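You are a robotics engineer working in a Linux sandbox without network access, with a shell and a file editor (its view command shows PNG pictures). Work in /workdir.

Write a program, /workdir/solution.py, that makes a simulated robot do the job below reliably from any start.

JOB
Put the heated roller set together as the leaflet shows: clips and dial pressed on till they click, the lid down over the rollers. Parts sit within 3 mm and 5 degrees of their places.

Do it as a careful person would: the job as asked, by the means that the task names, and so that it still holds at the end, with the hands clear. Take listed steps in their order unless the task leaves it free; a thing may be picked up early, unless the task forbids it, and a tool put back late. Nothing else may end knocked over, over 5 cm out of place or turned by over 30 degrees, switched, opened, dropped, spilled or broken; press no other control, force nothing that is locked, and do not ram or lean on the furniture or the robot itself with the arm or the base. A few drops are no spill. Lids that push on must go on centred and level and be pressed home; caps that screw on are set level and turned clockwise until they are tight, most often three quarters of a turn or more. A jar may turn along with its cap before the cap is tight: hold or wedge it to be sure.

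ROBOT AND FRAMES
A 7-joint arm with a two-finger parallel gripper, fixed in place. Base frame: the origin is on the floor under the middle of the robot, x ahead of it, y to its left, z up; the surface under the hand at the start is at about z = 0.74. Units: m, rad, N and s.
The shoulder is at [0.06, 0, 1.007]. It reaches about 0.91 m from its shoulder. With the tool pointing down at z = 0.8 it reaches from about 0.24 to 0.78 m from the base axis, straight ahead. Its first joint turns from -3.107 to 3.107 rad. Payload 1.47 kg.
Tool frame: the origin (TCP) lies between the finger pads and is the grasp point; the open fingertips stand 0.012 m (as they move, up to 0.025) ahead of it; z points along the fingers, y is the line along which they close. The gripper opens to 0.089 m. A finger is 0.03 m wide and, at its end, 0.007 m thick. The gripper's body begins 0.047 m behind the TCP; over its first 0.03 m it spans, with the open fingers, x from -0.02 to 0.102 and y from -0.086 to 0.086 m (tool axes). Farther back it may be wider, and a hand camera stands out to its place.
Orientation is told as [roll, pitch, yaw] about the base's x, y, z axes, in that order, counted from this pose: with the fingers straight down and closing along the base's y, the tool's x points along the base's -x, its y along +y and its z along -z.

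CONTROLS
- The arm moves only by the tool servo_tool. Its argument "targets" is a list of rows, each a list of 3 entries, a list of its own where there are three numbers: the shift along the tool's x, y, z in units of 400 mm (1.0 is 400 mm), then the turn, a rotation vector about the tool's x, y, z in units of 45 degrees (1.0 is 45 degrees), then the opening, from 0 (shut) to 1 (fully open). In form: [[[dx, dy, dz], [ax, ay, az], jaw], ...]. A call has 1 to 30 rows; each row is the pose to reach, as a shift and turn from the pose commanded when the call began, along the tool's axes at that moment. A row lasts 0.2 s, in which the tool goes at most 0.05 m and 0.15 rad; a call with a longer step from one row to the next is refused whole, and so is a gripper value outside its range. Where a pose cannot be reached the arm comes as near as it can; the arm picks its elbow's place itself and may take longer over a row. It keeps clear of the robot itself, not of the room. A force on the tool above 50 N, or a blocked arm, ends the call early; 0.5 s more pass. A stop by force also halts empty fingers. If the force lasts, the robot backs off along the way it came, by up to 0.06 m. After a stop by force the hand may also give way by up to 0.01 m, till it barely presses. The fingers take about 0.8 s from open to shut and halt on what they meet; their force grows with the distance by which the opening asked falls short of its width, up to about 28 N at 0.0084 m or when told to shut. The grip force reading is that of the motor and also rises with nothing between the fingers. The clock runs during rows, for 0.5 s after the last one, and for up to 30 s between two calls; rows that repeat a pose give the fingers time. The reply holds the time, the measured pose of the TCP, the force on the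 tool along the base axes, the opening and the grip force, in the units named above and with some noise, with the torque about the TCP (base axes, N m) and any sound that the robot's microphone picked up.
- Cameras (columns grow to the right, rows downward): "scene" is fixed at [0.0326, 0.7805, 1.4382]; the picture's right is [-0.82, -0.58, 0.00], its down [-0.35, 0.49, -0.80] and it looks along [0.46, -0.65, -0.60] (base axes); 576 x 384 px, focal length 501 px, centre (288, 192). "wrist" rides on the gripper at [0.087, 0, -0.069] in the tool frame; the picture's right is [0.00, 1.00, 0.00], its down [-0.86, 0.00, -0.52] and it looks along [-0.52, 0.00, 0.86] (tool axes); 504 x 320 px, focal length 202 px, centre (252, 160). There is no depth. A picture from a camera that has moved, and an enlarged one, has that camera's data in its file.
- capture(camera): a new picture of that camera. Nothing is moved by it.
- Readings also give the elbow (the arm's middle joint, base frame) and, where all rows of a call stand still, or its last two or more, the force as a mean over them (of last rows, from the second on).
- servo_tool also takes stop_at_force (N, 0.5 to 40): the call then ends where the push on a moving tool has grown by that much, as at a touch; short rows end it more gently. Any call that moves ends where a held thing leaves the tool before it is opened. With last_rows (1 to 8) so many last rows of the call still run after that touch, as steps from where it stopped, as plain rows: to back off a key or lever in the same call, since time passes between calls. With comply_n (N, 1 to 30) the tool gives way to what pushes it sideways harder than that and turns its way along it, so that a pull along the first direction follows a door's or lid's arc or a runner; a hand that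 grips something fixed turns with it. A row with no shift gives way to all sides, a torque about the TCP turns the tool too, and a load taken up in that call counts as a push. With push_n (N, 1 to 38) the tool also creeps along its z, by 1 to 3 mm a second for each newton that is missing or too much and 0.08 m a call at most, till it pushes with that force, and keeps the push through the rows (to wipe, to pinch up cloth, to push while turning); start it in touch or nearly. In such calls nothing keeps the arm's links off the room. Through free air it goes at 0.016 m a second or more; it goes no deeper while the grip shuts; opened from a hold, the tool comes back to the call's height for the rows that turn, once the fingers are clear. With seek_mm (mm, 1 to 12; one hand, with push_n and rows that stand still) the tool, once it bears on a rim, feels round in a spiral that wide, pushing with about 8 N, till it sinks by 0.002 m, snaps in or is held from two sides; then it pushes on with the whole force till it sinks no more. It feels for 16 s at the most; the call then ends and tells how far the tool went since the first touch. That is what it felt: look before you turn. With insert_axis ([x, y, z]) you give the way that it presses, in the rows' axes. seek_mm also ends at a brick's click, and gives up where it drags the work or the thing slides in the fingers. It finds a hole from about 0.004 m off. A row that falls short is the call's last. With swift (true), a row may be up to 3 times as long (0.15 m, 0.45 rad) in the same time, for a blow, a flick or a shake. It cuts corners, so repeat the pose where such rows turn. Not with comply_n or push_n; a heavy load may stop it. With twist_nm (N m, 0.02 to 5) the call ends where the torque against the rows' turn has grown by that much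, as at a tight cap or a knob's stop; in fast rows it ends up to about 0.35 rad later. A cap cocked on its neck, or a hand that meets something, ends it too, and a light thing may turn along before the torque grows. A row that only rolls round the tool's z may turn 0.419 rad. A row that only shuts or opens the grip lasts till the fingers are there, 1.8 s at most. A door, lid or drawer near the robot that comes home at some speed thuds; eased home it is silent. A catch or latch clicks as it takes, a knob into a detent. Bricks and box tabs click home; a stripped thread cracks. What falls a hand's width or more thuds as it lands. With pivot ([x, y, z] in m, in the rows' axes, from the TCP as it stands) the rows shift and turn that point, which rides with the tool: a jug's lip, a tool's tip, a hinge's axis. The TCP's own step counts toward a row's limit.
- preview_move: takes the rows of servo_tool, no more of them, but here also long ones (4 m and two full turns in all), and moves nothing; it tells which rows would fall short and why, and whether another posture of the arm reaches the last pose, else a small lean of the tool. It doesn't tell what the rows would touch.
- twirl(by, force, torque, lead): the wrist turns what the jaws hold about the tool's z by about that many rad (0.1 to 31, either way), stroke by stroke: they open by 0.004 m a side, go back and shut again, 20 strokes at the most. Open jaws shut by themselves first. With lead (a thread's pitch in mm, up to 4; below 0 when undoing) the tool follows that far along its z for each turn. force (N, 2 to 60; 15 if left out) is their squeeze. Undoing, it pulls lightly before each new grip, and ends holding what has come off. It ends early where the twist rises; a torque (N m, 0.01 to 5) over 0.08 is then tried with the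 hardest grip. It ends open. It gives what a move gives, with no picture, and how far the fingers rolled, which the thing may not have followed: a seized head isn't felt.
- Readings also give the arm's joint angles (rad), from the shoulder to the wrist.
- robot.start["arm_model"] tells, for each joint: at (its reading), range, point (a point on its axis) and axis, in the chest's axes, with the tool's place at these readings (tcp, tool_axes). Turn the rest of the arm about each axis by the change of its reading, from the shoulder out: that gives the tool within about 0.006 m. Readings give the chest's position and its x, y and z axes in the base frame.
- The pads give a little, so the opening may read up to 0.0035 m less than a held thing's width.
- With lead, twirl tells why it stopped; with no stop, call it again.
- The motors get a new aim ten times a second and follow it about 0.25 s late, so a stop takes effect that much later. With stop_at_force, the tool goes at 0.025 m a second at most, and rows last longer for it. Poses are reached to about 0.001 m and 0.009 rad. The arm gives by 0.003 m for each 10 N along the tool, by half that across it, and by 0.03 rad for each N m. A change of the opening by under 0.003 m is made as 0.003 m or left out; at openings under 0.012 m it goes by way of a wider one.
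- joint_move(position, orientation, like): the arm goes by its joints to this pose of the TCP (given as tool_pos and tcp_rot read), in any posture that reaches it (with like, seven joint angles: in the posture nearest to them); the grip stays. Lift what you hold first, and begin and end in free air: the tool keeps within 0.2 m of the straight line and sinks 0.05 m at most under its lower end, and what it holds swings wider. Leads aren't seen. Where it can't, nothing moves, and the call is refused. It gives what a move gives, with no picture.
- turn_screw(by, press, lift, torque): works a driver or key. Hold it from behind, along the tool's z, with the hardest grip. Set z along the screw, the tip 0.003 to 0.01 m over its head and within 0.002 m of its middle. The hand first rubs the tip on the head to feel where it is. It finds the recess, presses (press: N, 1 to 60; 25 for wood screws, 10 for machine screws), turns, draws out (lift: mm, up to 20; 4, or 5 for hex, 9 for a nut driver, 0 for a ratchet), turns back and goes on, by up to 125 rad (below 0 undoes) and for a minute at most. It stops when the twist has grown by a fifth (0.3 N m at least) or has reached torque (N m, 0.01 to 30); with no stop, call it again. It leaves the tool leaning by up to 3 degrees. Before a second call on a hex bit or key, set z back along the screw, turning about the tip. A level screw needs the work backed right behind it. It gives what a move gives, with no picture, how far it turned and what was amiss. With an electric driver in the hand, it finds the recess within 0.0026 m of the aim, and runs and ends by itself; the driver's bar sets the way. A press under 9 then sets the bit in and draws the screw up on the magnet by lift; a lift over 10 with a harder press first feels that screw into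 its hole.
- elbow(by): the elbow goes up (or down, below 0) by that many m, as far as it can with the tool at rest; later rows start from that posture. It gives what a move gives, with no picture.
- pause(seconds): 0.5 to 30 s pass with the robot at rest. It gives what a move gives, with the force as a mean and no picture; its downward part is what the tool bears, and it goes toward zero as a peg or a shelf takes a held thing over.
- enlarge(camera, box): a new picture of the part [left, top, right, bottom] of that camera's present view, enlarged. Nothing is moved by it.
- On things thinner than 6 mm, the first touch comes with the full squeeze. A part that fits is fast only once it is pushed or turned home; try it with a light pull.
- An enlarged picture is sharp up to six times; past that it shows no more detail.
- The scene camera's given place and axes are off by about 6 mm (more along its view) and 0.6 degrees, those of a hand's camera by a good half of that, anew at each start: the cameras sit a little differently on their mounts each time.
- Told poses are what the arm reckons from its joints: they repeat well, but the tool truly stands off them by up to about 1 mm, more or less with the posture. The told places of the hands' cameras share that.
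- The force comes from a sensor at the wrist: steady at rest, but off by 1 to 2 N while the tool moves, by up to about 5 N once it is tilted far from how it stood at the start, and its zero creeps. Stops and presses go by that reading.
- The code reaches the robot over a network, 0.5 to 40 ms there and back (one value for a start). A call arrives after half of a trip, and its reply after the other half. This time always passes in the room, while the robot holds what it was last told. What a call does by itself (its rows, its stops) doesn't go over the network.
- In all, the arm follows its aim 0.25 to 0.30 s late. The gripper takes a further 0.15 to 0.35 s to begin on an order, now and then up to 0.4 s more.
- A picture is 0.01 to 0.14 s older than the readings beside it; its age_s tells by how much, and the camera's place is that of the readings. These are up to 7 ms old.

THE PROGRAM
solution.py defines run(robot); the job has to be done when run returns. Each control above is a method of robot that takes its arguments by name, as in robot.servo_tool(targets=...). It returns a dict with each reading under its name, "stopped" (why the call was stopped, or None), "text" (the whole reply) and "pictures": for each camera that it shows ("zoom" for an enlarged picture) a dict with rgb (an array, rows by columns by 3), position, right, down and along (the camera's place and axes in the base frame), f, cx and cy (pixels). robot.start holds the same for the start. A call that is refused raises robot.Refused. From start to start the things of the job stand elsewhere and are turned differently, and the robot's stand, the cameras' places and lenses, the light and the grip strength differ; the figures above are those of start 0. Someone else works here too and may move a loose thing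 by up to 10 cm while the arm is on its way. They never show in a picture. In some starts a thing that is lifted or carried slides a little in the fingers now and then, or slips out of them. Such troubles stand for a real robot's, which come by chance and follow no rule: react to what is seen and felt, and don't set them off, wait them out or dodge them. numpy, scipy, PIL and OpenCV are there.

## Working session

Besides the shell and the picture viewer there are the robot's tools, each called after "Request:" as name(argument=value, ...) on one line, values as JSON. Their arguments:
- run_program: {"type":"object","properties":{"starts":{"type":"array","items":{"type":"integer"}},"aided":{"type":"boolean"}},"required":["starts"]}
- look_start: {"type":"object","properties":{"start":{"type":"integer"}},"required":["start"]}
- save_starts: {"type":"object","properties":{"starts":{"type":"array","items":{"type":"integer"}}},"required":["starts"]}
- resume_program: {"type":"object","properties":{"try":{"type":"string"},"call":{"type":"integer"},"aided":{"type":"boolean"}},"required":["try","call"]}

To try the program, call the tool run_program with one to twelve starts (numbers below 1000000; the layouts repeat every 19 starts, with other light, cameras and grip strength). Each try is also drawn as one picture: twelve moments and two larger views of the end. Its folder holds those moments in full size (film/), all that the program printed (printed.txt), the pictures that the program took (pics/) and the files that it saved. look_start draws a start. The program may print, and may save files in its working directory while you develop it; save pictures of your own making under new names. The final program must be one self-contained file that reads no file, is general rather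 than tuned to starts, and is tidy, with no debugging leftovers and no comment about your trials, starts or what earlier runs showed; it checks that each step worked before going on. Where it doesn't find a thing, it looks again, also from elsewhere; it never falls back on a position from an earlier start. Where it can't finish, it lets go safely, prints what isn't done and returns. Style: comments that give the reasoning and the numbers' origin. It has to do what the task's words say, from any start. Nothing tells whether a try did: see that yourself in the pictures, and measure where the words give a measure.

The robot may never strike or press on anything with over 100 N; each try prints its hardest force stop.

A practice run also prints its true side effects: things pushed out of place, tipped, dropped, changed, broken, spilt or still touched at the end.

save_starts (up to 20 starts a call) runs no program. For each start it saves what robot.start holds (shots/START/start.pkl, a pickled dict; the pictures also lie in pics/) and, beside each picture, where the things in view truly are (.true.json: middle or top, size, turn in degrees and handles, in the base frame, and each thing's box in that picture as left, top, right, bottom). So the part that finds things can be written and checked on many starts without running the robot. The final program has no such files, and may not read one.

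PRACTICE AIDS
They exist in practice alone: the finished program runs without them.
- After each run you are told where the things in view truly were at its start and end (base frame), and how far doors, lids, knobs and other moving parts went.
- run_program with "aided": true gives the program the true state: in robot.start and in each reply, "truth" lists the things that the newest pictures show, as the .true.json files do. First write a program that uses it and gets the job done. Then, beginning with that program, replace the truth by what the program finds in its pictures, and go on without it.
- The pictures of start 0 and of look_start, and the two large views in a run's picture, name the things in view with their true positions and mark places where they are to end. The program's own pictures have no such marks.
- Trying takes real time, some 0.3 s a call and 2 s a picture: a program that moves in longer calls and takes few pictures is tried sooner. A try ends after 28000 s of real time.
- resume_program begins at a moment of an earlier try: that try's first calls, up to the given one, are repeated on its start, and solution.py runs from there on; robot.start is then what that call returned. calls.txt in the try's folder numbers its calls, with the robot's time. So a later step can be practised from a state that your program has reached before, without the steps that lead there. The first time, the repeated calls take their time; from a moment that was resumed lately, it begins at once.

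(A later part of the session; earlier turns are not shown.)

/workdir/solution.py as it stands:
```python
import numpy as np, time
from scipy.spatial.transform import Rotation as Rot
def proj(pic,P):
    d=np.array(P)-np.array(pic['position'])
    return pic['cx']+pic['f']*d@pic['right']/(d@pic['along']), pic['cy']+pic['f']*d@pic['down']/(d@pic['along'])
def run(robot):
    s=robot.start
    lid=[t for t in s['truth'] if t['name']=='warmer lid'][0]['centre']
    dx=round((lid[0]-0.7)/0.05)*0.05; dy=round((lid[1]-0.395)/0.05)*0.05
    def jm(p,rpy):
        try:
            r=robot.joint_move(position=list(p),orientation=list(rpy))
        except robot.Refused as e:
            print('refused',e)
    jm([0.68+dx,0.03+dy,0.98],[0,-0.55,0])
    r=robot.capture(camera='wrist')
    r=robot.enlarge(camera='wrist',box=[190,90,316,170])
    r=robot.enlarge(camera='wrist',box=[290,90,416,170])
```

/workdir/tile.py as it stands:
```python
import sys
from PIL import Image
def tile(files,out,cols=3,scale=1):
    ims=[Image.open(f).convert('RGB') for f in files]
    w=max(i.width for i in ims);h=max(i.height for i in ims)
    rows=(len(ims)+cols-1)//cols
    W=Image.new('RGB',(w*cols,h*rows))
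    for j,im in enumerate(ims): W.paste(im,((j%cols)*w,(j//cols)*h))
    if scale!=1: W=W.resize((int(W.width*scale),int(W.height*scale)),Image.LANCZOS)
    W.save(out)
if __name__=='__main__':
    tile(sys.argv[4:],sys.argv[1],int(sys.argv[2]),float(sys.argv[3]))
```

Request:
run_program(starts=[1,2,3,4,5,19], aided=true)

```text
start 1: the program ran to its end; ended at 2 s after 4 calls; force stops 0; side effects: none; picture: runs/005_start1/film.png
truly, at the start (base frame, m): roller warmer middle [0.605, -0.055, 0.786], turned -90.0 degrees; large roller middle [0.528, 0.327, 0.778], turned 175.0 degrees; large roller middle [0.415, 0.075, 0.77], turned -124.0 degrees; large roller middle [0.585, 0.245, 0.778], turned -90.0 degrees; small roller middle [0.411, 0.262, 0.77], turned 171.0 degrees; small roller middle [0.562, 0.173, 0.778], turned -82.0 degrees; small roller middle [0.582, 0.32, 0.778], turned -90.0 degrees; small roller middle [0.757, 0.043, 0.77], turned -140.0 degrees; warmer lid middle [0.7, 0.245, 0.799], turned -90.0 degrees; large roller clip middle [0.54, -0.399, 0.765], turned 176.0 degrees; large roller clip middle [0.55, -0.45, 0.765], turned -10.0 degrees; large roller clip middle [0.613, -0.348, 0.77], turned -60.0 degrees; small roller clip middle [0.468, -0.299, 0.753], turned -21.0 degrees; small roller clip middle [0.678, -0.249, 0.761], turned 101.0 degrees; small roller clip middle [0.681, -0.433, 0.761], turned -165.0 degrees; small roller clip middle [0.631, -0.26, 0.761], turned -149.0 degrees
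truly, at the end (base frame, m): roller warmer middle [0.605, -0.055, 0.786], turned -90.0 degrees; large roller middle [0.528, 0.327, 0.778], turned 175.0 degrees; large roller middle [0.415, 0.075, 0.77], turned -124.0 degrees; large roller middle [0.585, 0.245, 0.778], turned -90.0 degrees; small roller middle [0.411, 0.262, 0.77], turned 171.0 degrees; small roller middle [0.562, 0.173, 0.778], turned -82.0 degrees; small roller middle [0.582, 0.32, 0.778], turned -90.0 degrees; small roller middle [0.757, 0.043, 0.77], turned -140.0 degrees; warmer lid middle [0.7, 0.245, 0.799], turned -90.0 degrees; large roller clip middle [0.613, -0.348, 0.77], turned -60.0 degrees; small roller clip middle [0.678, -0.249, 0.761], turned 101.0 degrees; small roller clip middle [0.631, -0.26, 0.761], turned -149.0 degrees; heat dial middle [0.673, -0.31, 0.757], turned -19.0 degrees; roller set leaflet middle [0.896, -0.031, 0.873], turned -90.0 degrees; clip board middle [0.605, -0.35, 0.745], turned -90.0 degrees; roller board middle [0.625, 0.245, 0.745], turned -90.0 degrees

start 2: the program ran to its end; ended at 3 s after 4 calls; force stops 0; side effects: none; picture: runs/005_start2/film.png
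truly, at the start (base frame, m): roller warmer middle [0.637, 0.037, 0.786], turned -88.0 degrees; large roller middle [0.515, 0.44, 0.778], turned -90.0 degrees; large roller middle [0.525, 0.26, 0.778], turned -160.0 degrees; large roller middle [0.532, 0.359, 0.778], turned -112.0 degrees; small roller middle [0.453, 0.386, 0.77], turned 80.0 degrees; small roller middle [0.473, 0.181, 0.77], turned 90.0 degrees; small roller middle [0.582, 0.42, 0.778], turned -90.0 degrees; small roller middle [0.583, 0.273, 0.778], turned -90.0 degrees; warmer lid middle [0.7, 0.345, 0.799], turned -90.0 degrees; large roller clip middle [0.576, -0.362, 0.765], turned -162.0 degrees; large roller clip middle [0.446, -0.262, 0.757], turned -43.0 degrees; large roller clip middle [0.689, -0.349, 0.765], turned 160.0 degrees; small roller clip middle [0.545, -0.261, 0.761], turned 27.0 degrees; small roller clip middle [0.695, -0.186, 0.761], turned -138.0 degrees; small roller clip middle [0.617, -0.268, 0.761], turned -24.0 degrees; small roller clip middle [0.617, -0.198, 0.77], turned -12.0 degrees
truly, at the end (base frame, m): roller warmer middle [0.637, 0.037, 0.786], turned -88.0 degrees; large roller middle [0.515, 0.44, 0.778], turned -90.0 degrees; large roller middle [0.525, 0.26, 0.778], turned -160.0 degrees; large roller middle [0.532, 0.359, 0.778], turned -112.0 degrees; small roller middle [0.453, 0.386, 0.77], turned 80.0 degrees; small roller middle [0.473, 0.181, 0.77], turned 90.0 degrees; small roller middle [0.582, 0.42, 0.778], turned -90.0 degrees; small roller middle [0.583, 0.273, 0.778], turned -90.0 degrees; warmer lid middle [0.7, 0.345, 0.799], turned -90.0 degrees; large roller clip middle [0.576, -0.362, 0.765], turned -162.0 degrees; small roller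 clip middle [0.545, -0.261, 0.761], turned 27.0 degrees; small roller clip middle [0.695, -0.186, 0.761], turned -138.0 degrees; heat dial middle [0.681, -0.274, 0.757], turned -92.0 degrees; roller set leaflet middle [0.897, 0.06, 0.873], turned -89.0 degrees; clip board middle [0.612, -0.272, 0.745], turned -92.0 degrees; roller board middle [0.625, 0.345, 0.745], turned -90.0 degrees

start 3: the program ran to its end; ended at 2 s after 4 calls; force stops 0; side effects: none; picture: runs/005_start3/film.png
truly, at the start (base frame, m): roller warmer middle [0.71, 0.041, 0.786], turned 83.0 degrees; large roller middle [0.565, 0.44, 0.778], turned -90.0 degrees; large roller middle [0.433, 0.182, 0.77], turned 72.0 degrees; large roller middle [0.635, 0.345, 0.778], turned -90.0 degrees; small roller middle [0.416, 0.356, 0.77], turned 39.0 degrees; small roller middle [0.548, 0.278, 0.778], turned -49.0 degrees; small roller middle [0.632, 0.42, 0.778], turned -90.0 degrees; small roller middle [0.633, 0.273, 0.778], turned -90.0 degrees; warmer lid middle [0.75, 0.345, 0.799], turned -90.0 degrees; large roller clip middle [0.515, -0.356, 0.757], turned -31.0 degrees; large roller clip middle [0.601, -0.266, 0.765], turned -139.0 degrees; large roller clip middle [0.729, -0.191, 0.765], turned 64.0 degrees; small roller clip middle [0.521, -0.266, 0.753], turned 2.0 degrees; small roller clip middle [0.662, -0.347, 0.761], turned 147.0 degrees; small roller clip middle [0.716, -0.362, 0.761], turned 40.0 degrees; small roller clip middle [0.672, -0.142, 0.761], turned 74.0 degrees
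truly, at the end (base frame, m): roller warmer middle [0.71, 0.041, 0.786], turned 83.0 degrees; large roller middle [0.565, 0.44, 0.778], turned -90.0 degrees; large roller middle [0.433, 0.182, 0.77], turned 72.0 degrees; large roller middle [0.635, 0.345, 0.778], turned -90.0 degrees; small roller middle [0.416, 0.356, 0.77], turned 39.0 degrees; small roller middle [0.548, 0.278, 0.778], turned -49.0 degrees; small roller middle [0.632, 0.42, 0.778], turned -90.0 degrees; small roller middle [0.633, 0.273, 0.778], turned -90.0 degrees; warmer lid middle [0.75, 0.345, 0.799], turned -90.0 degrees; large roller clip middle [0.515, -0.356, 0.757], turned -31.0 degrees; large roller clip middle [0.601, -0.266, 0.765], turned -139.0 degrees; large roller clip middle [0.729, -0.191, 0.765], turned 64.0 degrees; small roller clip middle [0.521, -0.266, 0.753], turned 2.0 degrees; small roller clip middle [0.662, -0.347, 0.761], turned 147.0 degrees; small roller clip middle [0.716, -0.362, 0.761], turned 40.0 degrees; small roller clip middle [0.672, -0.142, 0.761], turned 74.0 degrees

start 4: the program ran to its end; ended at 2 s after 4 calls; force stops 0; side effects: none; picture: runs/005_start4/film.png
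truly, at the start (base frame, m): roller warmer middle [0.703, -0.018, 0.786], turned -89.0 degrees; large roller middle [0.615, 0.39, 0.778], turned -90.0 degrees; large roller middle [0.489, 0.229, 0.77], turned -12.0 degrees; large roller middle [0.685, 0.295, 0.778], turned -90.0 degrees; small roller middle [0.61, 0.325, 0.778], turned -90.0 degrees; small roller middle [0.657, 0.211, 0.778], turned 49.0 degrees; small roller middle [0.682, 0.37, 0.778], turned -90.0 degrees; small roller middle [0.855, 0.097, 0.77], turned -31.0 degrees; warmer lid middle [0.8, 0.295, 0.799], turned -90.0 degrees; large roller clip middle [0.451, -0.298, 0.757], turned 173.0 degrees; large roller clip middle [0.559, -0.338, 0.757], turned -132.0 degrees; large roller clip middle [0.713, -0.298, 0.77], turned -60.0 degrees; small roller clip middle [0.563, -0.253, 0.753], turned 151.0 degrees; small roller clip middle [0.645, -0.203, 0.77], turned -110.0 degrees; small roller clip middle [0.684, -0.39, 0.761], turned -167.0 degrees; small roller clip middle [0.727, -0.243, 0.761], turned 4.0 degrees
truly, at the end (base frame, m): roller warmer middle [0.703, -0.018, 0.786], turned -89.0 degrees; large roller middle [0.615, 0.39, 0.778], turned -90.0 degrees; large roller middle [0.489, 0.229, 0.77], turned -12.0 degrees; large roller middle [0.685, 0.295, 0.778], turned -90.0 degrees; small roller middle [0.61, 0.325, 0.778], turned -90.0 degrees; small roller middle [0.657, 0.211, 0.778], turned 49.0 degrees; small roller middle [0.682, 0.37, 0.778], turned -90.0 degrees; small roller middle [0.855, 0.097, 0.77], turned -31.0 degrees; warmer lid middle [0.8, 0.295, 0.799], turned -90.0 degrees; large roller clip middle [0.451, -0.298, 0.757], turned 173.0 degrees; large roller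 clip middle [0.559, -0.338, 0.757], turned -132.0 degrees; large roller clip middle [0.713, -0.298, 0.77], turned -60.0 degrees; small roller clip middle [0.563, -0.253, 0.753], turned 151.0 degrees; small roller clip middle [0.645, -0.203, 0.77], turned -110.0 degrees; small roller clip middle [0.727, -0.243, 0.761], turned 4.0 degrees; heat dial middle [0.757, -0.189, 0.757], turned 38.0 degrees

start 5: the program ran to its end; ended at 3 s after 4 calls; force stops 0; side effects: none; picture: runs/005_start5/film.png
truly, at the start (base frame, m): roller warmer middle [0.668, 0.094, 0.786], turned -4.0 degrees; large roller middle [0.565, 0.49, 0.778], turned -92.0 degrees; large roller middle [0.437, 0.323, 0.77], turned 7.0 degrees; large roller middle [0.632, 0.393, 0.778], turned -92.0 degrees; small roller middle [0.367, 0.437, 0.77], turned -165.0 degrees; small roller middle [0.43, 0.245, 0.77], turned 132.0 degrees; small roller middle [0.623, 0.504, 0.778], turned -120.0 degrees; small roller middle [0.574, 0.398, 0.778], turned 145.0 degrees; warmer lid middle [0.747, 0.389, 0.799], turned -92.0 degrees; large roller clip middle [0.454, -0.284, 0.757], turned 163.0 degrees; large roller clip middle [0.471, -0.149, 0.757], turned 3.0 degrees; large roller clip middle [0.729, -0.315, 0.766], turned -85.0 degrees; small roller clip middle [0.574, -0.264, 0.761], turned 75.0 degrees; small roller clip middle [0.672, -0.261, 0.761], turned -165.0 degrees; small roller clip middle [0.652, -0.11, 0.761], turned -26.0 degrees; small roller clip middle [0.727, -0.095, 0.761], turned 103.0 degrees
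truly, at the end (base frame, m): roller warmer middle [0.668, 0.094, 0.786], turned -4.0 degrees; large roller middle [0.565, 0.49, 0.778], turned -92.0 degrees; large roller middle [0.437, 0.323, 0.77], turned 7.0 degrees; large roller middle [0.632, 0.393, 0.778], turned -92.0 degrees; small roller middle [0.367, 0.437, 0.77], turned -165.0 degrees; small roller middle [0.43, 0.245, 0.77], turned 132.0 degrees; small roller middle [0.623, 0.504, 0.778], turned -120.0 degrees; small roller middle [0.574, 0.398, 0.778], turned 145.0 degrees; warmer lid middle [0.747, 0.389, 0.799], turned -92.0 degrees; large roller clip middle [0.454, -0.284, 0.757], turned 163.0 degrees; large roller clip middle [0.471, -0.149, 0.757], turned 3.0 degrees; large roller clip middle [0.729, -0.315, 0.766], turned -85.0 degrees; small roller clip middle [0.574, -0.264, 0.761], turned 75.0 degrees; small roller clip middle [0.672, -0.261, 0.761], turned -165.0 degrees; small roller clip middle [0.652, -0.11, 0.761], turned -26.0 degrees; small roller clip middle [0.727, -0.095, 0.761], turned 103.0 degrees

start 19: the program ran to its end; ended at 2 s after 4 calls; force stops 0; side effects: none; picture: runs/005_start19/film.png
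truly, at the start (base frame, m): roller warmer middle [0.609, 0.107, 0.786], turned -92.0 degrees; large roller middle [0.495, 0.504, 0.778], turned 72.0 degrees; large roller middle [0.372, 0.289, 0.77], turned -129.0 degrees; large roller middle [0.585, 0.361, 0.778], turned 69.0 degrees; small roller middle [0.432, 0.394, 0.77], turned 29.0 degrees; small roller middle [0.472, 0.22, 0.77], turned 22.0 degrees; small roller middle [0.582, 0.482, 0.778], turned -44.0 degrees; small roller middle [0.765, 0.21, 0.77], turned 72.0 degrees; warmer lid middle [0.7, 0.395, 0.799], turned -90.0 degrees; large roller clip middle [0.348, -0.181, 0.757], turned -33.0 degrees; large roller clip middle [0.408, -0.305, 0.757], turned 49.0 degrees; large roller clip middle [0.674, -0.195, 0.765], turned 29.0 degrees; small roller clip middle [0.458, -0.178, 0.753], turned -138.0 degrees; small roller clip middle [0.598, -0.108, 0.761], turned -72.0 degrees; small roller clip middle [0.659, -0.137, 0.761], turned -168.0 degrees; small roller clip middle [0.667, -0.095, 0.761], turned 105.0 degrees
truly, at the end (base frame, m): roller warmer middle [0.609, 0.107, 0.786], turned -92.0 degrees; large roller middle [0.495, 0.504, 0.778], turned 72.0 degrees; large roller middle [0.372, 0.289, 0.77], turned -129.0 degrees; large roller middle [0.585, 0.361, 0.778], turned 69.0 degrees; small roller middle [0.432, 0.394, 0.77], turned 29.0 degrees; small roller middle [0.472, 0.22, 0.77], turned 22.0 degrees; small roller middle [0.582, 0.482, 0.778], turned -44.0 degrees; small roller middle [0.765, 0.21, 0.77], turned 72.0 degrees; warmer lid middle [0.7, 0.395, 0.799], turned -90.0 degrees; large roller clip middle [0.348, -0.181, 0.757], turned -33.0 degrees; large roller clip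 middle [0.408, -0.305, 0.757], turned 49.0 degrees; large roller clip middle [0.674, -0.195, 0.765], turned 29.0 degrees; small roller clip middle [0.458, -0.178, 0.753], turned -138.0 degrees; small roller clip middle [0.598, -0.108, 0.761], turned -72.0 degrees; small roller clip middle [0.659, -0.137, 0.761], turned -168.0 degrees; small roller clip middle [0.667, -0.095, 0.761], turned 105.0 degrees
```

```bash
cd /workdir; python3 - <<'EOF'
from PIL import Image
W=Image.new('RGB',(504*3,320*2))
for j,s in enumerate([1,2,3,4,5,19]):
    im=Image.open(f'runs/005_start{s}/pics/003_zoom.png').rotate(180)
    W.paste(im,((j%3)*504,(j//3)*320))
W.save('pics/a.png')
EOF
```

```text
(no output)
```

View /workdir/pics/a.png

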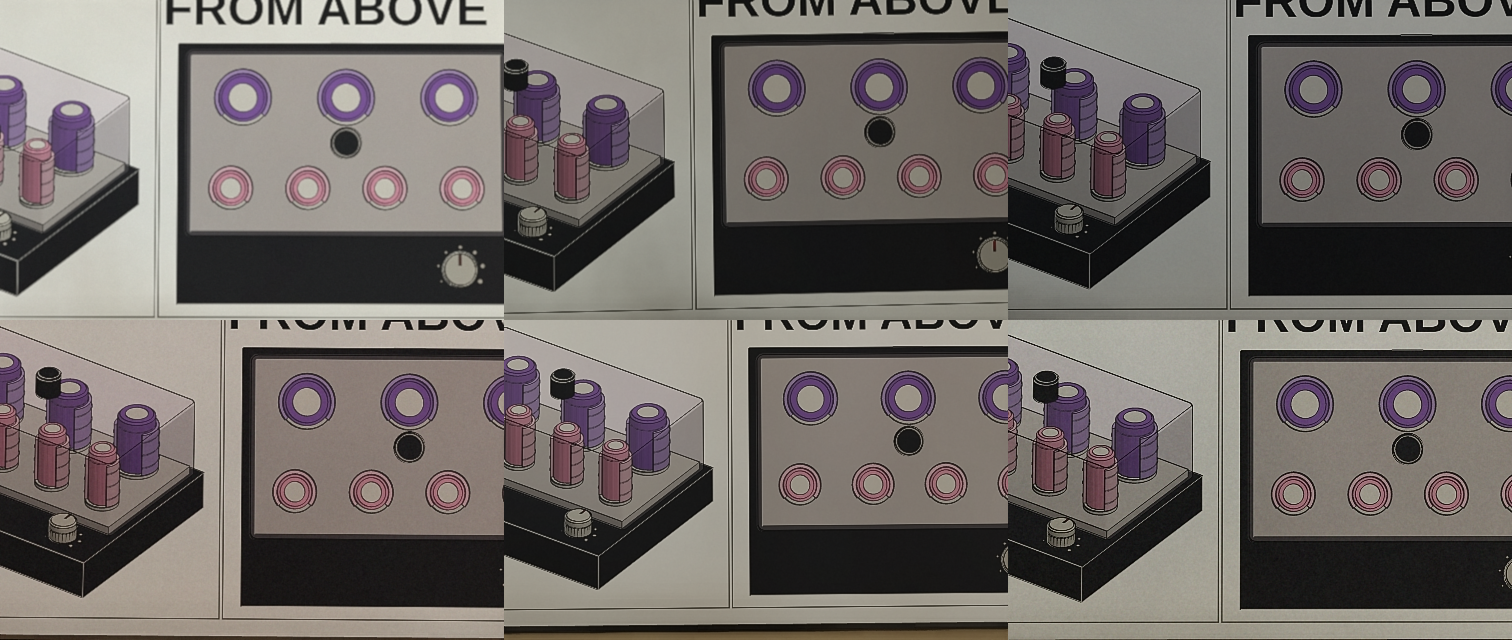

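```bash
cd /workdir
cat > base.py <<'EOF'
import numpy as np, time, pickle
from scipy.spatial.transform import Rotation as Rot
R0=np.diag([-1.,1,-1])
def Rof(rpy): return Rot.from_euler('xyz',rpy).as_matrix()@R0
def rpy_of(R): return Rot.from_matrix(R@R0).as_euler('xyz')
def rotv(v): return Rot.from_rotvec(v).as_matrix()
def logR(R): return Rot.from_matrix(R).as_rotvec()
def Rz(a): return rotv([0,0,a])
def tool_R(az,tilt):
    """camera side toward azimuth az; fingers lean toward az by tilt"""
    return Rz(az)@rotv([0,-tilt,0])@np.diag([1.,-1,-1])
CAM=np.array([0.087,0,-0.069]); CAMT=np.arctan2(0.5196,0.8544)
def proj(pic,P):
    d=np.array(P)-np.array(pic['position'])
    return pic['cx']+pic['f']*(d@pic['right'])/(d@pic['along']), pic['cy']+pic['f']*(d@pic['down'])/(d@pic['along'])
class Kin:
    def __init__(s,start):
        m=start['arm_model']; s.at=np.array(m['at']); s.rng=np.array(m['range'])
        c=np.array(start['chest position'])
        s.pt=np.array(m['point'])+c; s.ax=np.array(m['axis']); s.ax/=np.linalg.norm(s.ax,axis=1)[:,None]
        s.tcp=np.array(m['tcp'])+c; s.R=np.array(m['tool_axes']).T
    def fk(s,q):
        R=np.eye(3); t=np.zeros(3); P=[];A=[]
        for i in range(7):
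            P.append(R@s.pt[i]+t);A.append(R@s.ax[i])
            Ri=rotv(s.ax[i]*(q[i]-s.at[i])); t=t+R@(s.pt[i]-Ri@s.pt[i]); R=R@Ri
        return R@s.tcp+t,R@s.R,np.array(P),np.array(A)
    def ik(s,p,R,q):
        q=np.array(q,float)
        for it in range(80):
            pp,RR,P,A=s.fk(q); e=np.r_[p-pp,0.3*logR(R@RR.T)]
            if np.linalg.norm(e)<2e-4: return q
            J=np.vstack([np.cross(A,pp-P).T,0.3*A.T])
            dq=J.T@np.linalg.solve(J@J.T+1e-4*np.eye(6),e); dq*=min(1,0.4/np.abs(dq).max())
            q=np.clip(q+dq,s.rng[:,0]+0.05,s.rng[:,1]-0.05)
        return None
class Arm:
    def __init__(s,robot):
        s.robot=robot; s.kin=Kin(robot.start); s.note(robot.start); s.jaw=min(1,robot.start['opening']/0.089); s.log=[]
    def note(s,r):
        s.r=r; s.p=np.array(r['tool_pos']); s.R=Rof(r['tcp_rot']); s.q=np.array(r['joint angles']); return r
    def jm(s,p,R):
        az=np.arctan2(p[1],p[0]-0.06); best=None
        for q7 in (0,2,-2):
            q=s.kin.ik(np.array(p),R,[az,0.2,0,1.6,0,1.2,q7])
            if q is not None:
                c=abs(q[2])+abs(q[4])*0.5+0.1*abs(q[6])
                if best is None or c<best[0]: best=(c,q)
        if best is None: print('no ik',p); return None
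        try: return s.note(s.robot.joint_move(position=[float(v) for v in p],orientation=[float(v) for v in rpy_of(R)],like=[float(v) for v in best[1]]))
        except s.robot.Refused as e: print('refused',e)
    def move(s,p=None,R=None,jaw=None,step=0.04,hold=0,**kw):
        p=s.p if p is None else np.array(p); R=s.R if R is None else R
        if jaw is not None: s.jaw=jaw
        d=s.R.T@(p-s.p); w=logR(s.R.T@R)
        n=int(max(1,np.ceil(np.linalg.norm(d)/step),np.ceil(np.linalg.norm(w)/0.12)))
        n=min(n,30-hold)
        rows=[[list(map(float,d*k/n/0.4)),list(map(float,w*k/n/(np.pi/4))),float(s.jaw)] for k in list(range(1,n+1))+[n]*hold]
        return s.note(s.robot.servo_tool(targets=rows,**kw))
    def shot(s,name,P=None,size=None,cam='wrist',zoom=None):
        if P is None: r=s.robot.capture(camera=cam); pic=r['pictures'][cam]
        else:
            if cam=='wrist':
                c,sn=np.cos(CAMT),np.sin(CAMT)
                pc=dict(position=s.p+s.R@CAM,right=s.R[:,1],down=s.R@[-c,0,-sn],along=s.R@[-sn,0,c],f=202.1,cx=252,cy=160); W,H=504,320
            else: pc=s.robot.start['pictures']['scene']; W,H=576,384
            u,v=proj(pc,P); z=(np.array(P)-pc['position'])@pc['along']
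            k=zoom or min(6,max(1,H/(pc['f']*size/z))); w,h=W/k,H/k
            l=min(max(u-w/2,0),W-w); t=min(max(v-h/2,0),H-h)
            r=s.robot.enlarge(camera=cam,box=[int(l),int(t),int(l+w),int(t+h)]); pic=r['pictures']['zoom']
        s.log.append(dict(name=name,pic=pic,p=s.p,R=s.R,q=s.q,truth=r.get('truth'),opening=s.r['opening']))
        return r
    def look(s,P,dist,az,tilt):
        R=tool_R(az,tilt); al=R@[-np.sin(CAMT),0,np.cos(CAMT)]
        return s.jm(np.array(P)-dist*al-R@CAM,R)
    def save(s): pickle.dump(s.log,open('log.pkl','wb'))
def find(tr,name): return [t for t in tr if t['name']==name]
EOF
cat base.py > solution.py; cat >> solution.py <<'EOF'
def run(robot):
    A=Arm(robot); tr=robot.start['truth']; D=np.radians
    w=find(tr,'roller warmer')[0]; c=np.array(w['centre']); Rw=Rz(D(w['yaw']))
    sp=c+Rw@[0.095,-0.07,0]
    A.jm([0.5,0,1.1],tool_R(0,0))
    for az,tl,d in ((0,31,0.26),(90,0,0.26),(-90,0,0.26),(170,0,0.26),(0,10,0.28)):
        if A.look(c,d,D(az),D(tl)):
            A.shot('w',c,0.26); A.shot('sp',sp,0.05)
    for az,tl,d in ((0,31,0.19),(-90,0,0.19)):
        if A.look(sp,d,D(az),D(tl)): A.shot('sp',sp,0.05)
    A.jm([0.5,-0.2,1.05],tool_R(0,0.3))
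    for P in ([0.673,-0.31,0.757],[0.613,-0.348,0.77],[0.468,-0.299,0.753],[0.415,0.075,0.77],[0.411,0.262,0.77]):
        for az,tl,d in ((0,31,0.19),(69,-10,0.19)):
            if A.look(P,d,D(az),D(tl)): r=A.shot('p',P,0.07)
    P=[0.7,0.245,0.8]
    A.jm([0.5,0.2,1.1],tool_R(0,0.3))
    for az,tl,d in ((20,31,0.28),(150,-10,0.3)):
        if A.look(P,d,D(az),D(tl)): r=A.shot('lid',P,0.26)
    seen={}
    for l in A.log:
        for t in l['truth'] or []: seen[t['name']]=t
    for t in seen.values(): print(t)
    A.save()
EOF
```

```text
(no output)
```

Request:
run_program(starts=[1], aided=true)

```text
start 1: the program ran to its end; ended at 55 s after 43 calls; force stops 0; side effects: none; picture: runs/006_start1/film.png
truly, at the start (base frame, m): roller warmer middle [0.605, -0.055, 0.786], turned -90.0 degrees; large roller middle [0.528, 0.327, 0.778], turned 175.0 degrees; large roller middle [0.415, 0.075, 0.77], turned -124.0 degrees; large roller middle [0.585, 0.245, 0.778], turned -90.0 degrees; small roller middle [0.411, 0.262, 0.77], turned 171.0 degrees; small roller middle [0.562, 0.173, 0.778], turned -82.0 degrees; small roller middle [0.582, 0.32, 0.778], turned -90.0 degrees; small roller middle [0.757, 0.043, 0.77], turned -140.0 degrees; warmer lid middle [0.7, 0.245, 0.799], turned -90.0 degrees; large roller clip middle [0.54, -0.399, 0.765], turned 176.0 degrees; large roller clip middle [0.55, -0.45, 0.765], turned -10.0 degrees; large roller clip middle [0.613, -0.348, 0.77], turned -60.0 degrees; small roller clip middle [0.468, -0.299, 0.753], turned -21.0 degrees; small roller clip middle [0.678, -0.249, 0.761], turned 101.0 degrees; small roller clip middle [0.681, -0.433, 0.761], turned -165.0 degrees; small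 roller clip middle [0.631, -0.26, 0.761], turned -149.0 degrees
truly, at the end (base frame, m): roller warmer middle [0.605, -0.055, 0.786], turned -90.0 degrees; large roller middle [0.528, 0.327, 0.778], turned 175.0 degrees; large roller middle [0.415, 0.075, 0.77], turned -124.0 degrees; large roller middle [0.585, 0.245, 0.778], turned -90.0 degrees; small roller middle [0.411, 0.262, 0.77], turned 171.0 degrees; small roller middle [0.562, 0.173, 0.778], turned -82.0 degrees; small roller middle [0.582, 0.32, 0.778], turned -90.0 degrees; small roller middle [0.757, 0.043, 0.77], turned -140.0 degrees; warmer lid middle [0.7, 0.245, 0.799], turned -90.0 degrees; large roller clip middle [0.54, -0.399, 0.765], turned 176.0 degrees; large roller clip middle [0.55, -0.45, 0.765], turned -10.0 degrees; large roller clip middle [0.613, -0.348, 0.77], turned -60.0 degrees; small roller clip middle [0.678, -0.249, 0.761], turned 101.0 degrees; small roller clip middle [0.681, -0.433, 0.761], turned -165.0 degrees; small roller clip middle [0.631, -0.26, 0.761], turned -149.0 degrees; heat dial middle [0.673, -0.31, 0.757], turned -19.0 degrees
no ik [ 0.55763359 -0.04664802  0.93914583]
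{'name': 'roller warmer', 'centre': [0.605, -0.055, 0.786], 'size': [0.254, 0.195, 0.092], 'yaw': -90.0, 'tilt': 0, 'foot_top_z': [0.74, 0.832]}
{'name': 'large roller', 'centre': [0.585, 0.245, 0.778], 'size': [0.042, 0.042, 0.06], 'yaw': -90.0, 'tilt': 0, 'foot_top_z': [0.748, 0.808]}
{'name': 'small roller', 'centre': [0.757, 0.043, 0.77], 'size': [0.032, 0.032, 0.06], 'yaw': -140.0, 'tilt': 0, 'foot_top_z': [0.74, 0.8]}
{'name': 'warmer lid', 'centre': [0.7, 0.245, 0.799], 'size': [0.242, 0.14, 0.102], 'yaw': -90.0, 'tilt': 0, 'foot_top_z': [0.748, 0.85]}
{'name': 'large roller clip', 'centre': [0.613, -0.348, 0.77], 'size': [0.042, 0.034, 0.044], 'yaw': -60.0, 'tilt': 0, 'foot_top_z': [0.748, 0.792]}
{'name': 'small roller clip', 'centre': [0.631, -0.26, 0.761], 'size': [0.032, 0.026, 0.044], 'yaw': -149.0, 'tilt': 90, 'foot_top_z': [0.748, 0.774]}
```

```bash
cd /workdir; ls runs/006_start1 runs/006_start1/*/ | head -40 | tr '\n' ' '; python3 tile.py pics/a.png 3 1 $(ls runs/006_start1/pics/*zoom.png | head -12);  python3 tile.py pics/b.png 3 1 $(ls runs/006_start1/pics/*zoom.png | tail -n +13)
```

```text
runs/006_start1: calls.txt film film.png log.pkl pics printed.txt solution.py  runs/006_start1/film/: 00_0s.png 01_5s.png 02_12s.png 03_12s.png 04_20s.png 05_27s.png 06_33s.png 07_39s.png 08_45s.png 09_45s.png 10_50s.png 11_55s.png  runs/006_start1/pics/: 000_scene.json 000_scene.png 000_wrist.json 000_wrist.png 004_zoom.json 004_zoom.png 005_zoom.json 005_zoom.png 007_zoom.json 007_zoom.png 008_zoom.json 008_zoom.png 011_zoom.json 011_zoom.png 012_zoom.json 012_zoom.png 
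```

View /workdir/pics/a.png

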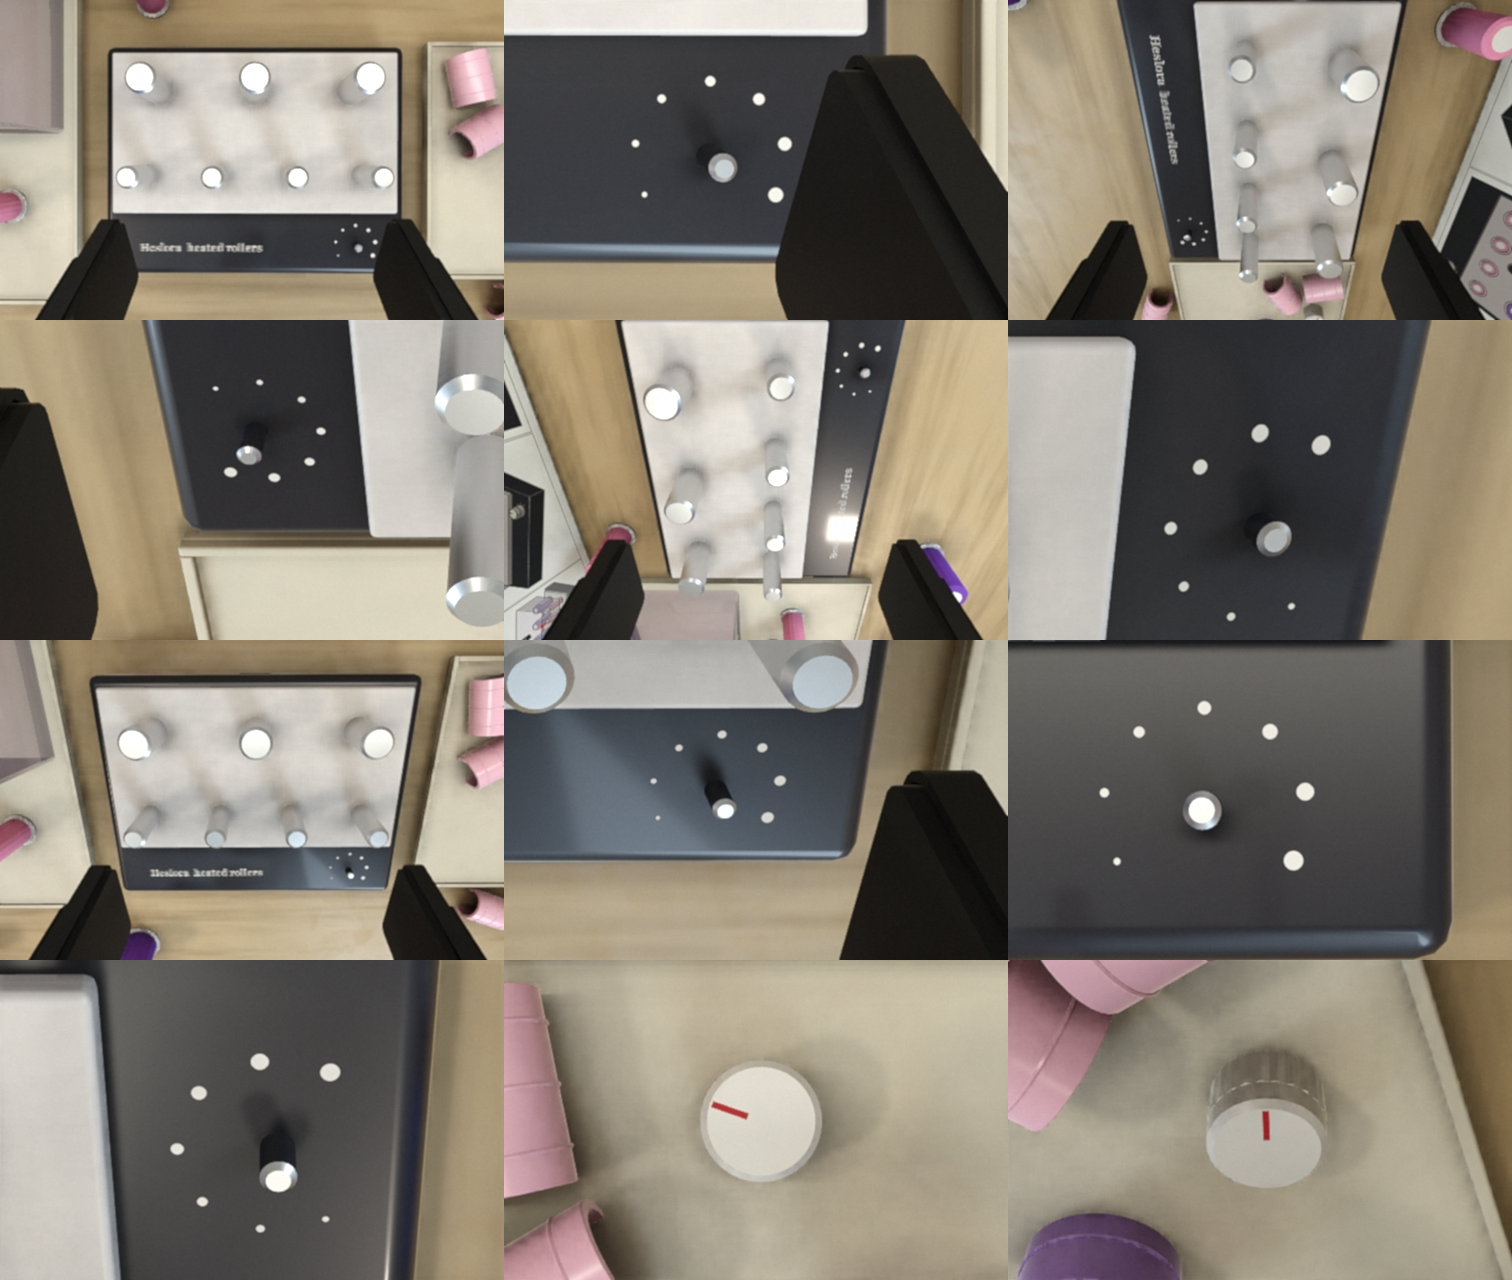

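View /workdir/pics/b.png

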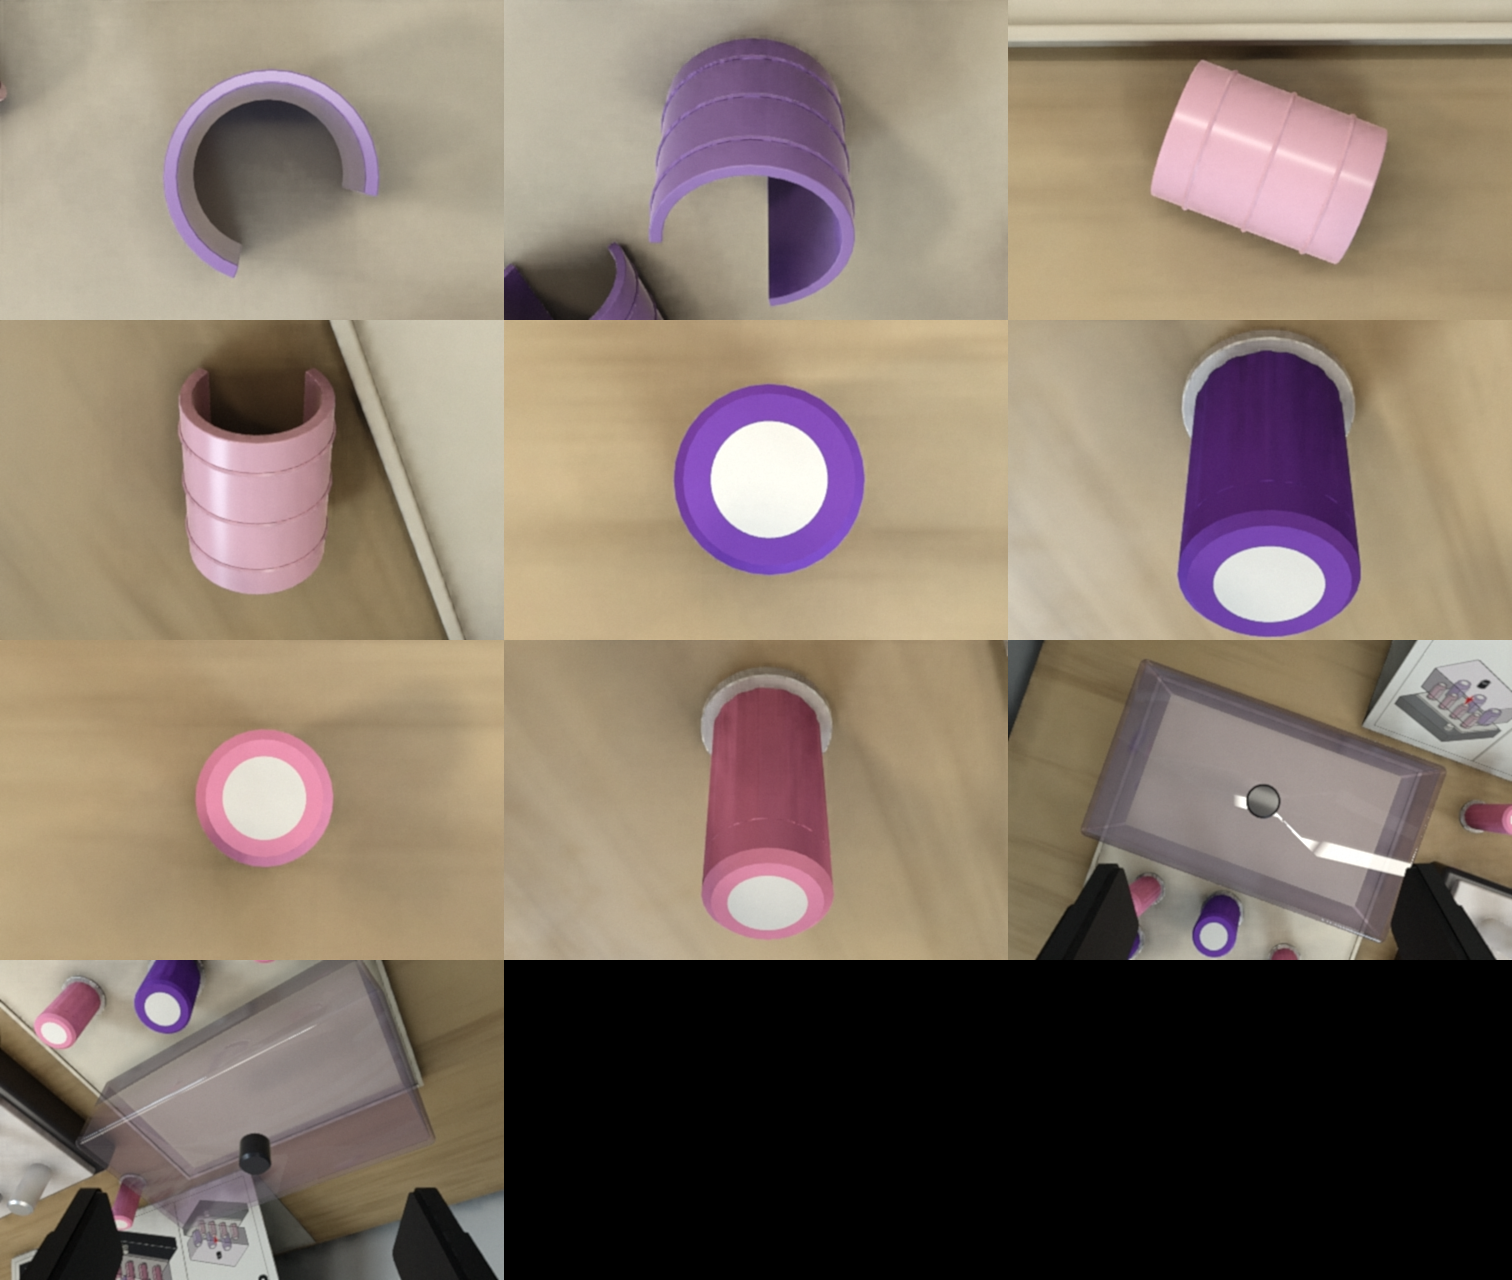

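```bash
cd /workdir; cat > meas.py <<'EOF'
from base import *
import cv2
from scipy.optimize import least_squares
L=pickle.load(open('runs/006_start1/log.pkl','rb'))
class Cam:
    def __init__(s,pic,e=np.zeros(6)):
        M=np.array([pic['right'],pic['down'],pic['along']]).T
        U,_,Vt=np.linalg.svd(M); M=U@Vt
        s.p=np.array(pic['position'])+M@e[:3]; s.M=M@rotv(e[3:]); s.f=pic['f']; s.c=np.array([pic['cx'],pic['cy']])-0.5; s.rgb=pic['rgb']
    def px(s,P):
        d=(np.asarray(P)-s.p)@s.M; return s.c+s.f*d[...,:2]/d[...,2:]
    def hit(s,uv,z):
        uv=np.asarray(uv,float); d=np.concatenate([(uv-s.c)/s.f,np.ones(uv.shape[:-1]+(1,))],-1)@s.M.T
        return s.p+d*((z-s.p[2])/d[...,2:])
if __name__=='__main__':
    c=np.array([0.605,-0.055,0.786]); Rw=Rz(-np.pi/2)
    obs=[]
    for i,l in enumerate(L):
        pic=l['pic']
        if i<2: print({k:v for k,v in pic.items() if k!='rgb'}, l['p'])
        if l['name']!='sp': continue
        g=pic['rgb'].mean(2).astype(np.float32)
        th=cv2.morphologyEx(g,cv2.MORPH_TOPHAT,np.ones((31,31)))
        n,lab,st,ce=cv2.connectedComponentsWithStats((th>60).astype(np.uint8))
        cam=Cam(pic)
        pts=[]
        for k in range(1,n):
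            if 8<st[k,4]<900 and 0.6<st[k,2]/st[k,3]<1.7:
                P=(cam.hit(ce[k],0.78)-c)@Rw
                pts.append((np.round(P[:2],4),st[k,4],ce[k]))
        print(i,[(tuple(p[0].tolist()),int(p[1])) for p in pts])
        obs.append((i,pts))
    pickle.dump(obs,open('obs.pkl','wb'))
EOF
python3 meas.py
```

```text
{'position': array([ 0.6065, -0.0547,  1.0455]), 'right': array([ 0.0025, -1.    , -0.    ]), 'down': array([-1.0e+00, -2.5e-03, -5.0e-04]), 'along': array([ 5.e-04,  0.e+00, -1.e+00]), 'f': 320.2, 'cx': 252.0, 'cy': 160.0, 'age_s': 0.037} [ 0.5673 -0.055   0.942 ]
{'position': array([ 0.6065, -0.0547,  1.0455]), 'right': array([ 2.5e-03, -1.0e+00,  1.0e-04]), 'down': array([-1.0e+00, -2.5e-03, -4.0e-04]), 'along': array([ 4.e-04, -1.e-04, -1.e+00]), 'f': 1212.8, 'cx': -186.0, 'cy': -167.0, 'age_s': 0.043} [ 0.5673 -0.055   0.942 ]
1 [((0.1345, -0.0498), 34), ((0.0857, -0.0525), 105), ((0.0964, -0.0565), 131), ((0.0751, -0.0564), 76), ((0.1021, -0.0662), 168), ((0.0694, -0.0662), 57), ((0.0885, -0.0715), 630), ((0.1498, -0.0732), 210), ((0.1001, -0.0774), 200), ((0.0714, -0.0773), 37)]
3 [((0.0655, -0.0139), 219), ((0.0657, -0.0653), 37), ((0.0677, -0.0764), 25), ((0.0713, -0.0555), 50), ((0.0819, -0.0517), 64), ((0.0901, -0.0709), 363), ((0.0925, -0.0555), 76), ((0.0961, -0.0764), 112), ((0.0981, -0.0652), 94), ((0.139, -0.0137), 139), ((0.1439, -0.02), 192)]
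5 [((0.1024, -0.0691), 255), ((0.1005, -0.0803), 303), ((0.0967, -0.0594), 187), ((0.0861, -0.0554), 136), ((0.0845, -0.0749), 824), ((0.0755, -0.0593), 92), ((0.0718, -0.0804), 41), ((0.0698, -0.0692), 62)]
7 [((0.1179, -0.0289), 531), ((0.1006, -0.043), 118), ((0.0311, -0.0433), 36), ((0.0861, -0.0518), 65), ((0.0967, -0.0556), 76), ((0.0755, -0.0556), 40), ((0.1024, -0.0655), 97), ((0.0698, -0.0654), 25), ((0.0889, -0.0742), 272), ((0.1005, -0.0766), 107), ((0.0718, -0.0766), 12)]
8 [((0.0862, -0.0538), 153), ((0.0968, -0.0576), 199), ((0.0757, -0.0576), 110), ((0.1025, -0.0673), 272), ((0.0701, -0.0674), 79), ((0.1006, -0.0784), 338), ((0.0721, -0.0785), 55), ((0.1214, -0.0913), 91)]
9 [((0.1034, -0.0699), 252), ((0.1015, -0.081), 302), ((0.0978, -0.0602), 179), ((0.0873, -0.0564), 131), ((0.0819, -0.0731), 823), ((0.0768, -0.0603), 88), ((0.0731, -0.081), 36), ((0.0712, -0.07), 59)]
```

```bash
cd /workdir; cat > meas2.py <<'EOF'
from meas import *
obs=pickle.load(open('obs.pkl','rb'))
c=np.array([0.605,-0.055,0.786]); Rw=Rz(-np.pi/2)
ang=np.radians(90+40*np.arange(-3,4))
D=[]
for i,pts in obs:
    P=np.array([p[0] for p in pts]); best=None
    m=0.0165*np.c_[np.cos(ang),np.sin(ang)]
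    for p in P:
        o=p-m[3]; d=np.linalg.norm(P[None]-(m+o)[:,None],axis=2); s=np.minimum(d.min(1),0.003).sum()
        if best is None or s<best[0]: best=(s,d.argmin(1))
    D.append((i,np.array([pts[k][2] for k in best[1]])))
def res(x):
    e=x[:6]; r=[]
    a=np.radians(90)+x[11]*np.arange(-3,4)
    Pm=x[6:9]+(x[10]*np.c_[np.cos(a),np.sin(a),0*a])@Rz(x[9]).T
    for i,uv in D:
        cam=Cam(L[i]['pic'],e); r.append((cam.px(Pm)-uv).ravel())
    return np.r_[np.concatenate(r),e[:3]/0.004*0.5,e[3:]/0.007*0.5]
x0=np.r_[np.zeros(6),c+Rw@[0.086,-0.07,-0.006],-np.pi/2,0.0165,np.radians(40)]
s=least_squares(res,x0,x_scale=0.001)
np.set_printoptions(precision=5,suppress=True,linewidth=150)
print(s.x,np.degrees(s.x[[9,11]]),(s.x[6:9]-c)@Rw)
print(s.fun[:-6].reshape(-1,7,2).mean(1), s.fun[:-6].reshape(-1,7,2).std(1))
print(np.sqrt(np.diag(np.linalg.inv(s.jac.T@s.jac))))
np.save('e1.npy',s.x[:6])
EOF
python3 meas2.py
```

```text
[ 0.00006  0.00111 -0.00241 -0.00171 -0.00656  0.0028   0.53337 -0.13994  0.7793  -1.57357  0.01674  0.69827] [-90.1589   40.00766] [ 0.08494 -0.07163 -0.0067 ]
[[ 1.0429   0.09474]
 [-0.58918 -1.2726 ]
 [-1.04468 -0.1898 ]
 [-0.1611   0.76281]
 [ 0.43123 -0.1396 ]
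 [ 0.20257  0.57479]] [[0.11866 0.12897]
 [0.13752 0.04406]
 [0.26261 0.1766 ]
 [0.05644 0.06228]
 [0.19575 0.19218]
 [0.09976 0.11082]]
[0.00035 0.0002  0.00054 0.00096 0.00119 0.00062 0.00012 0.00011 0.00035 0.00203 0.00004 0.00149]
```

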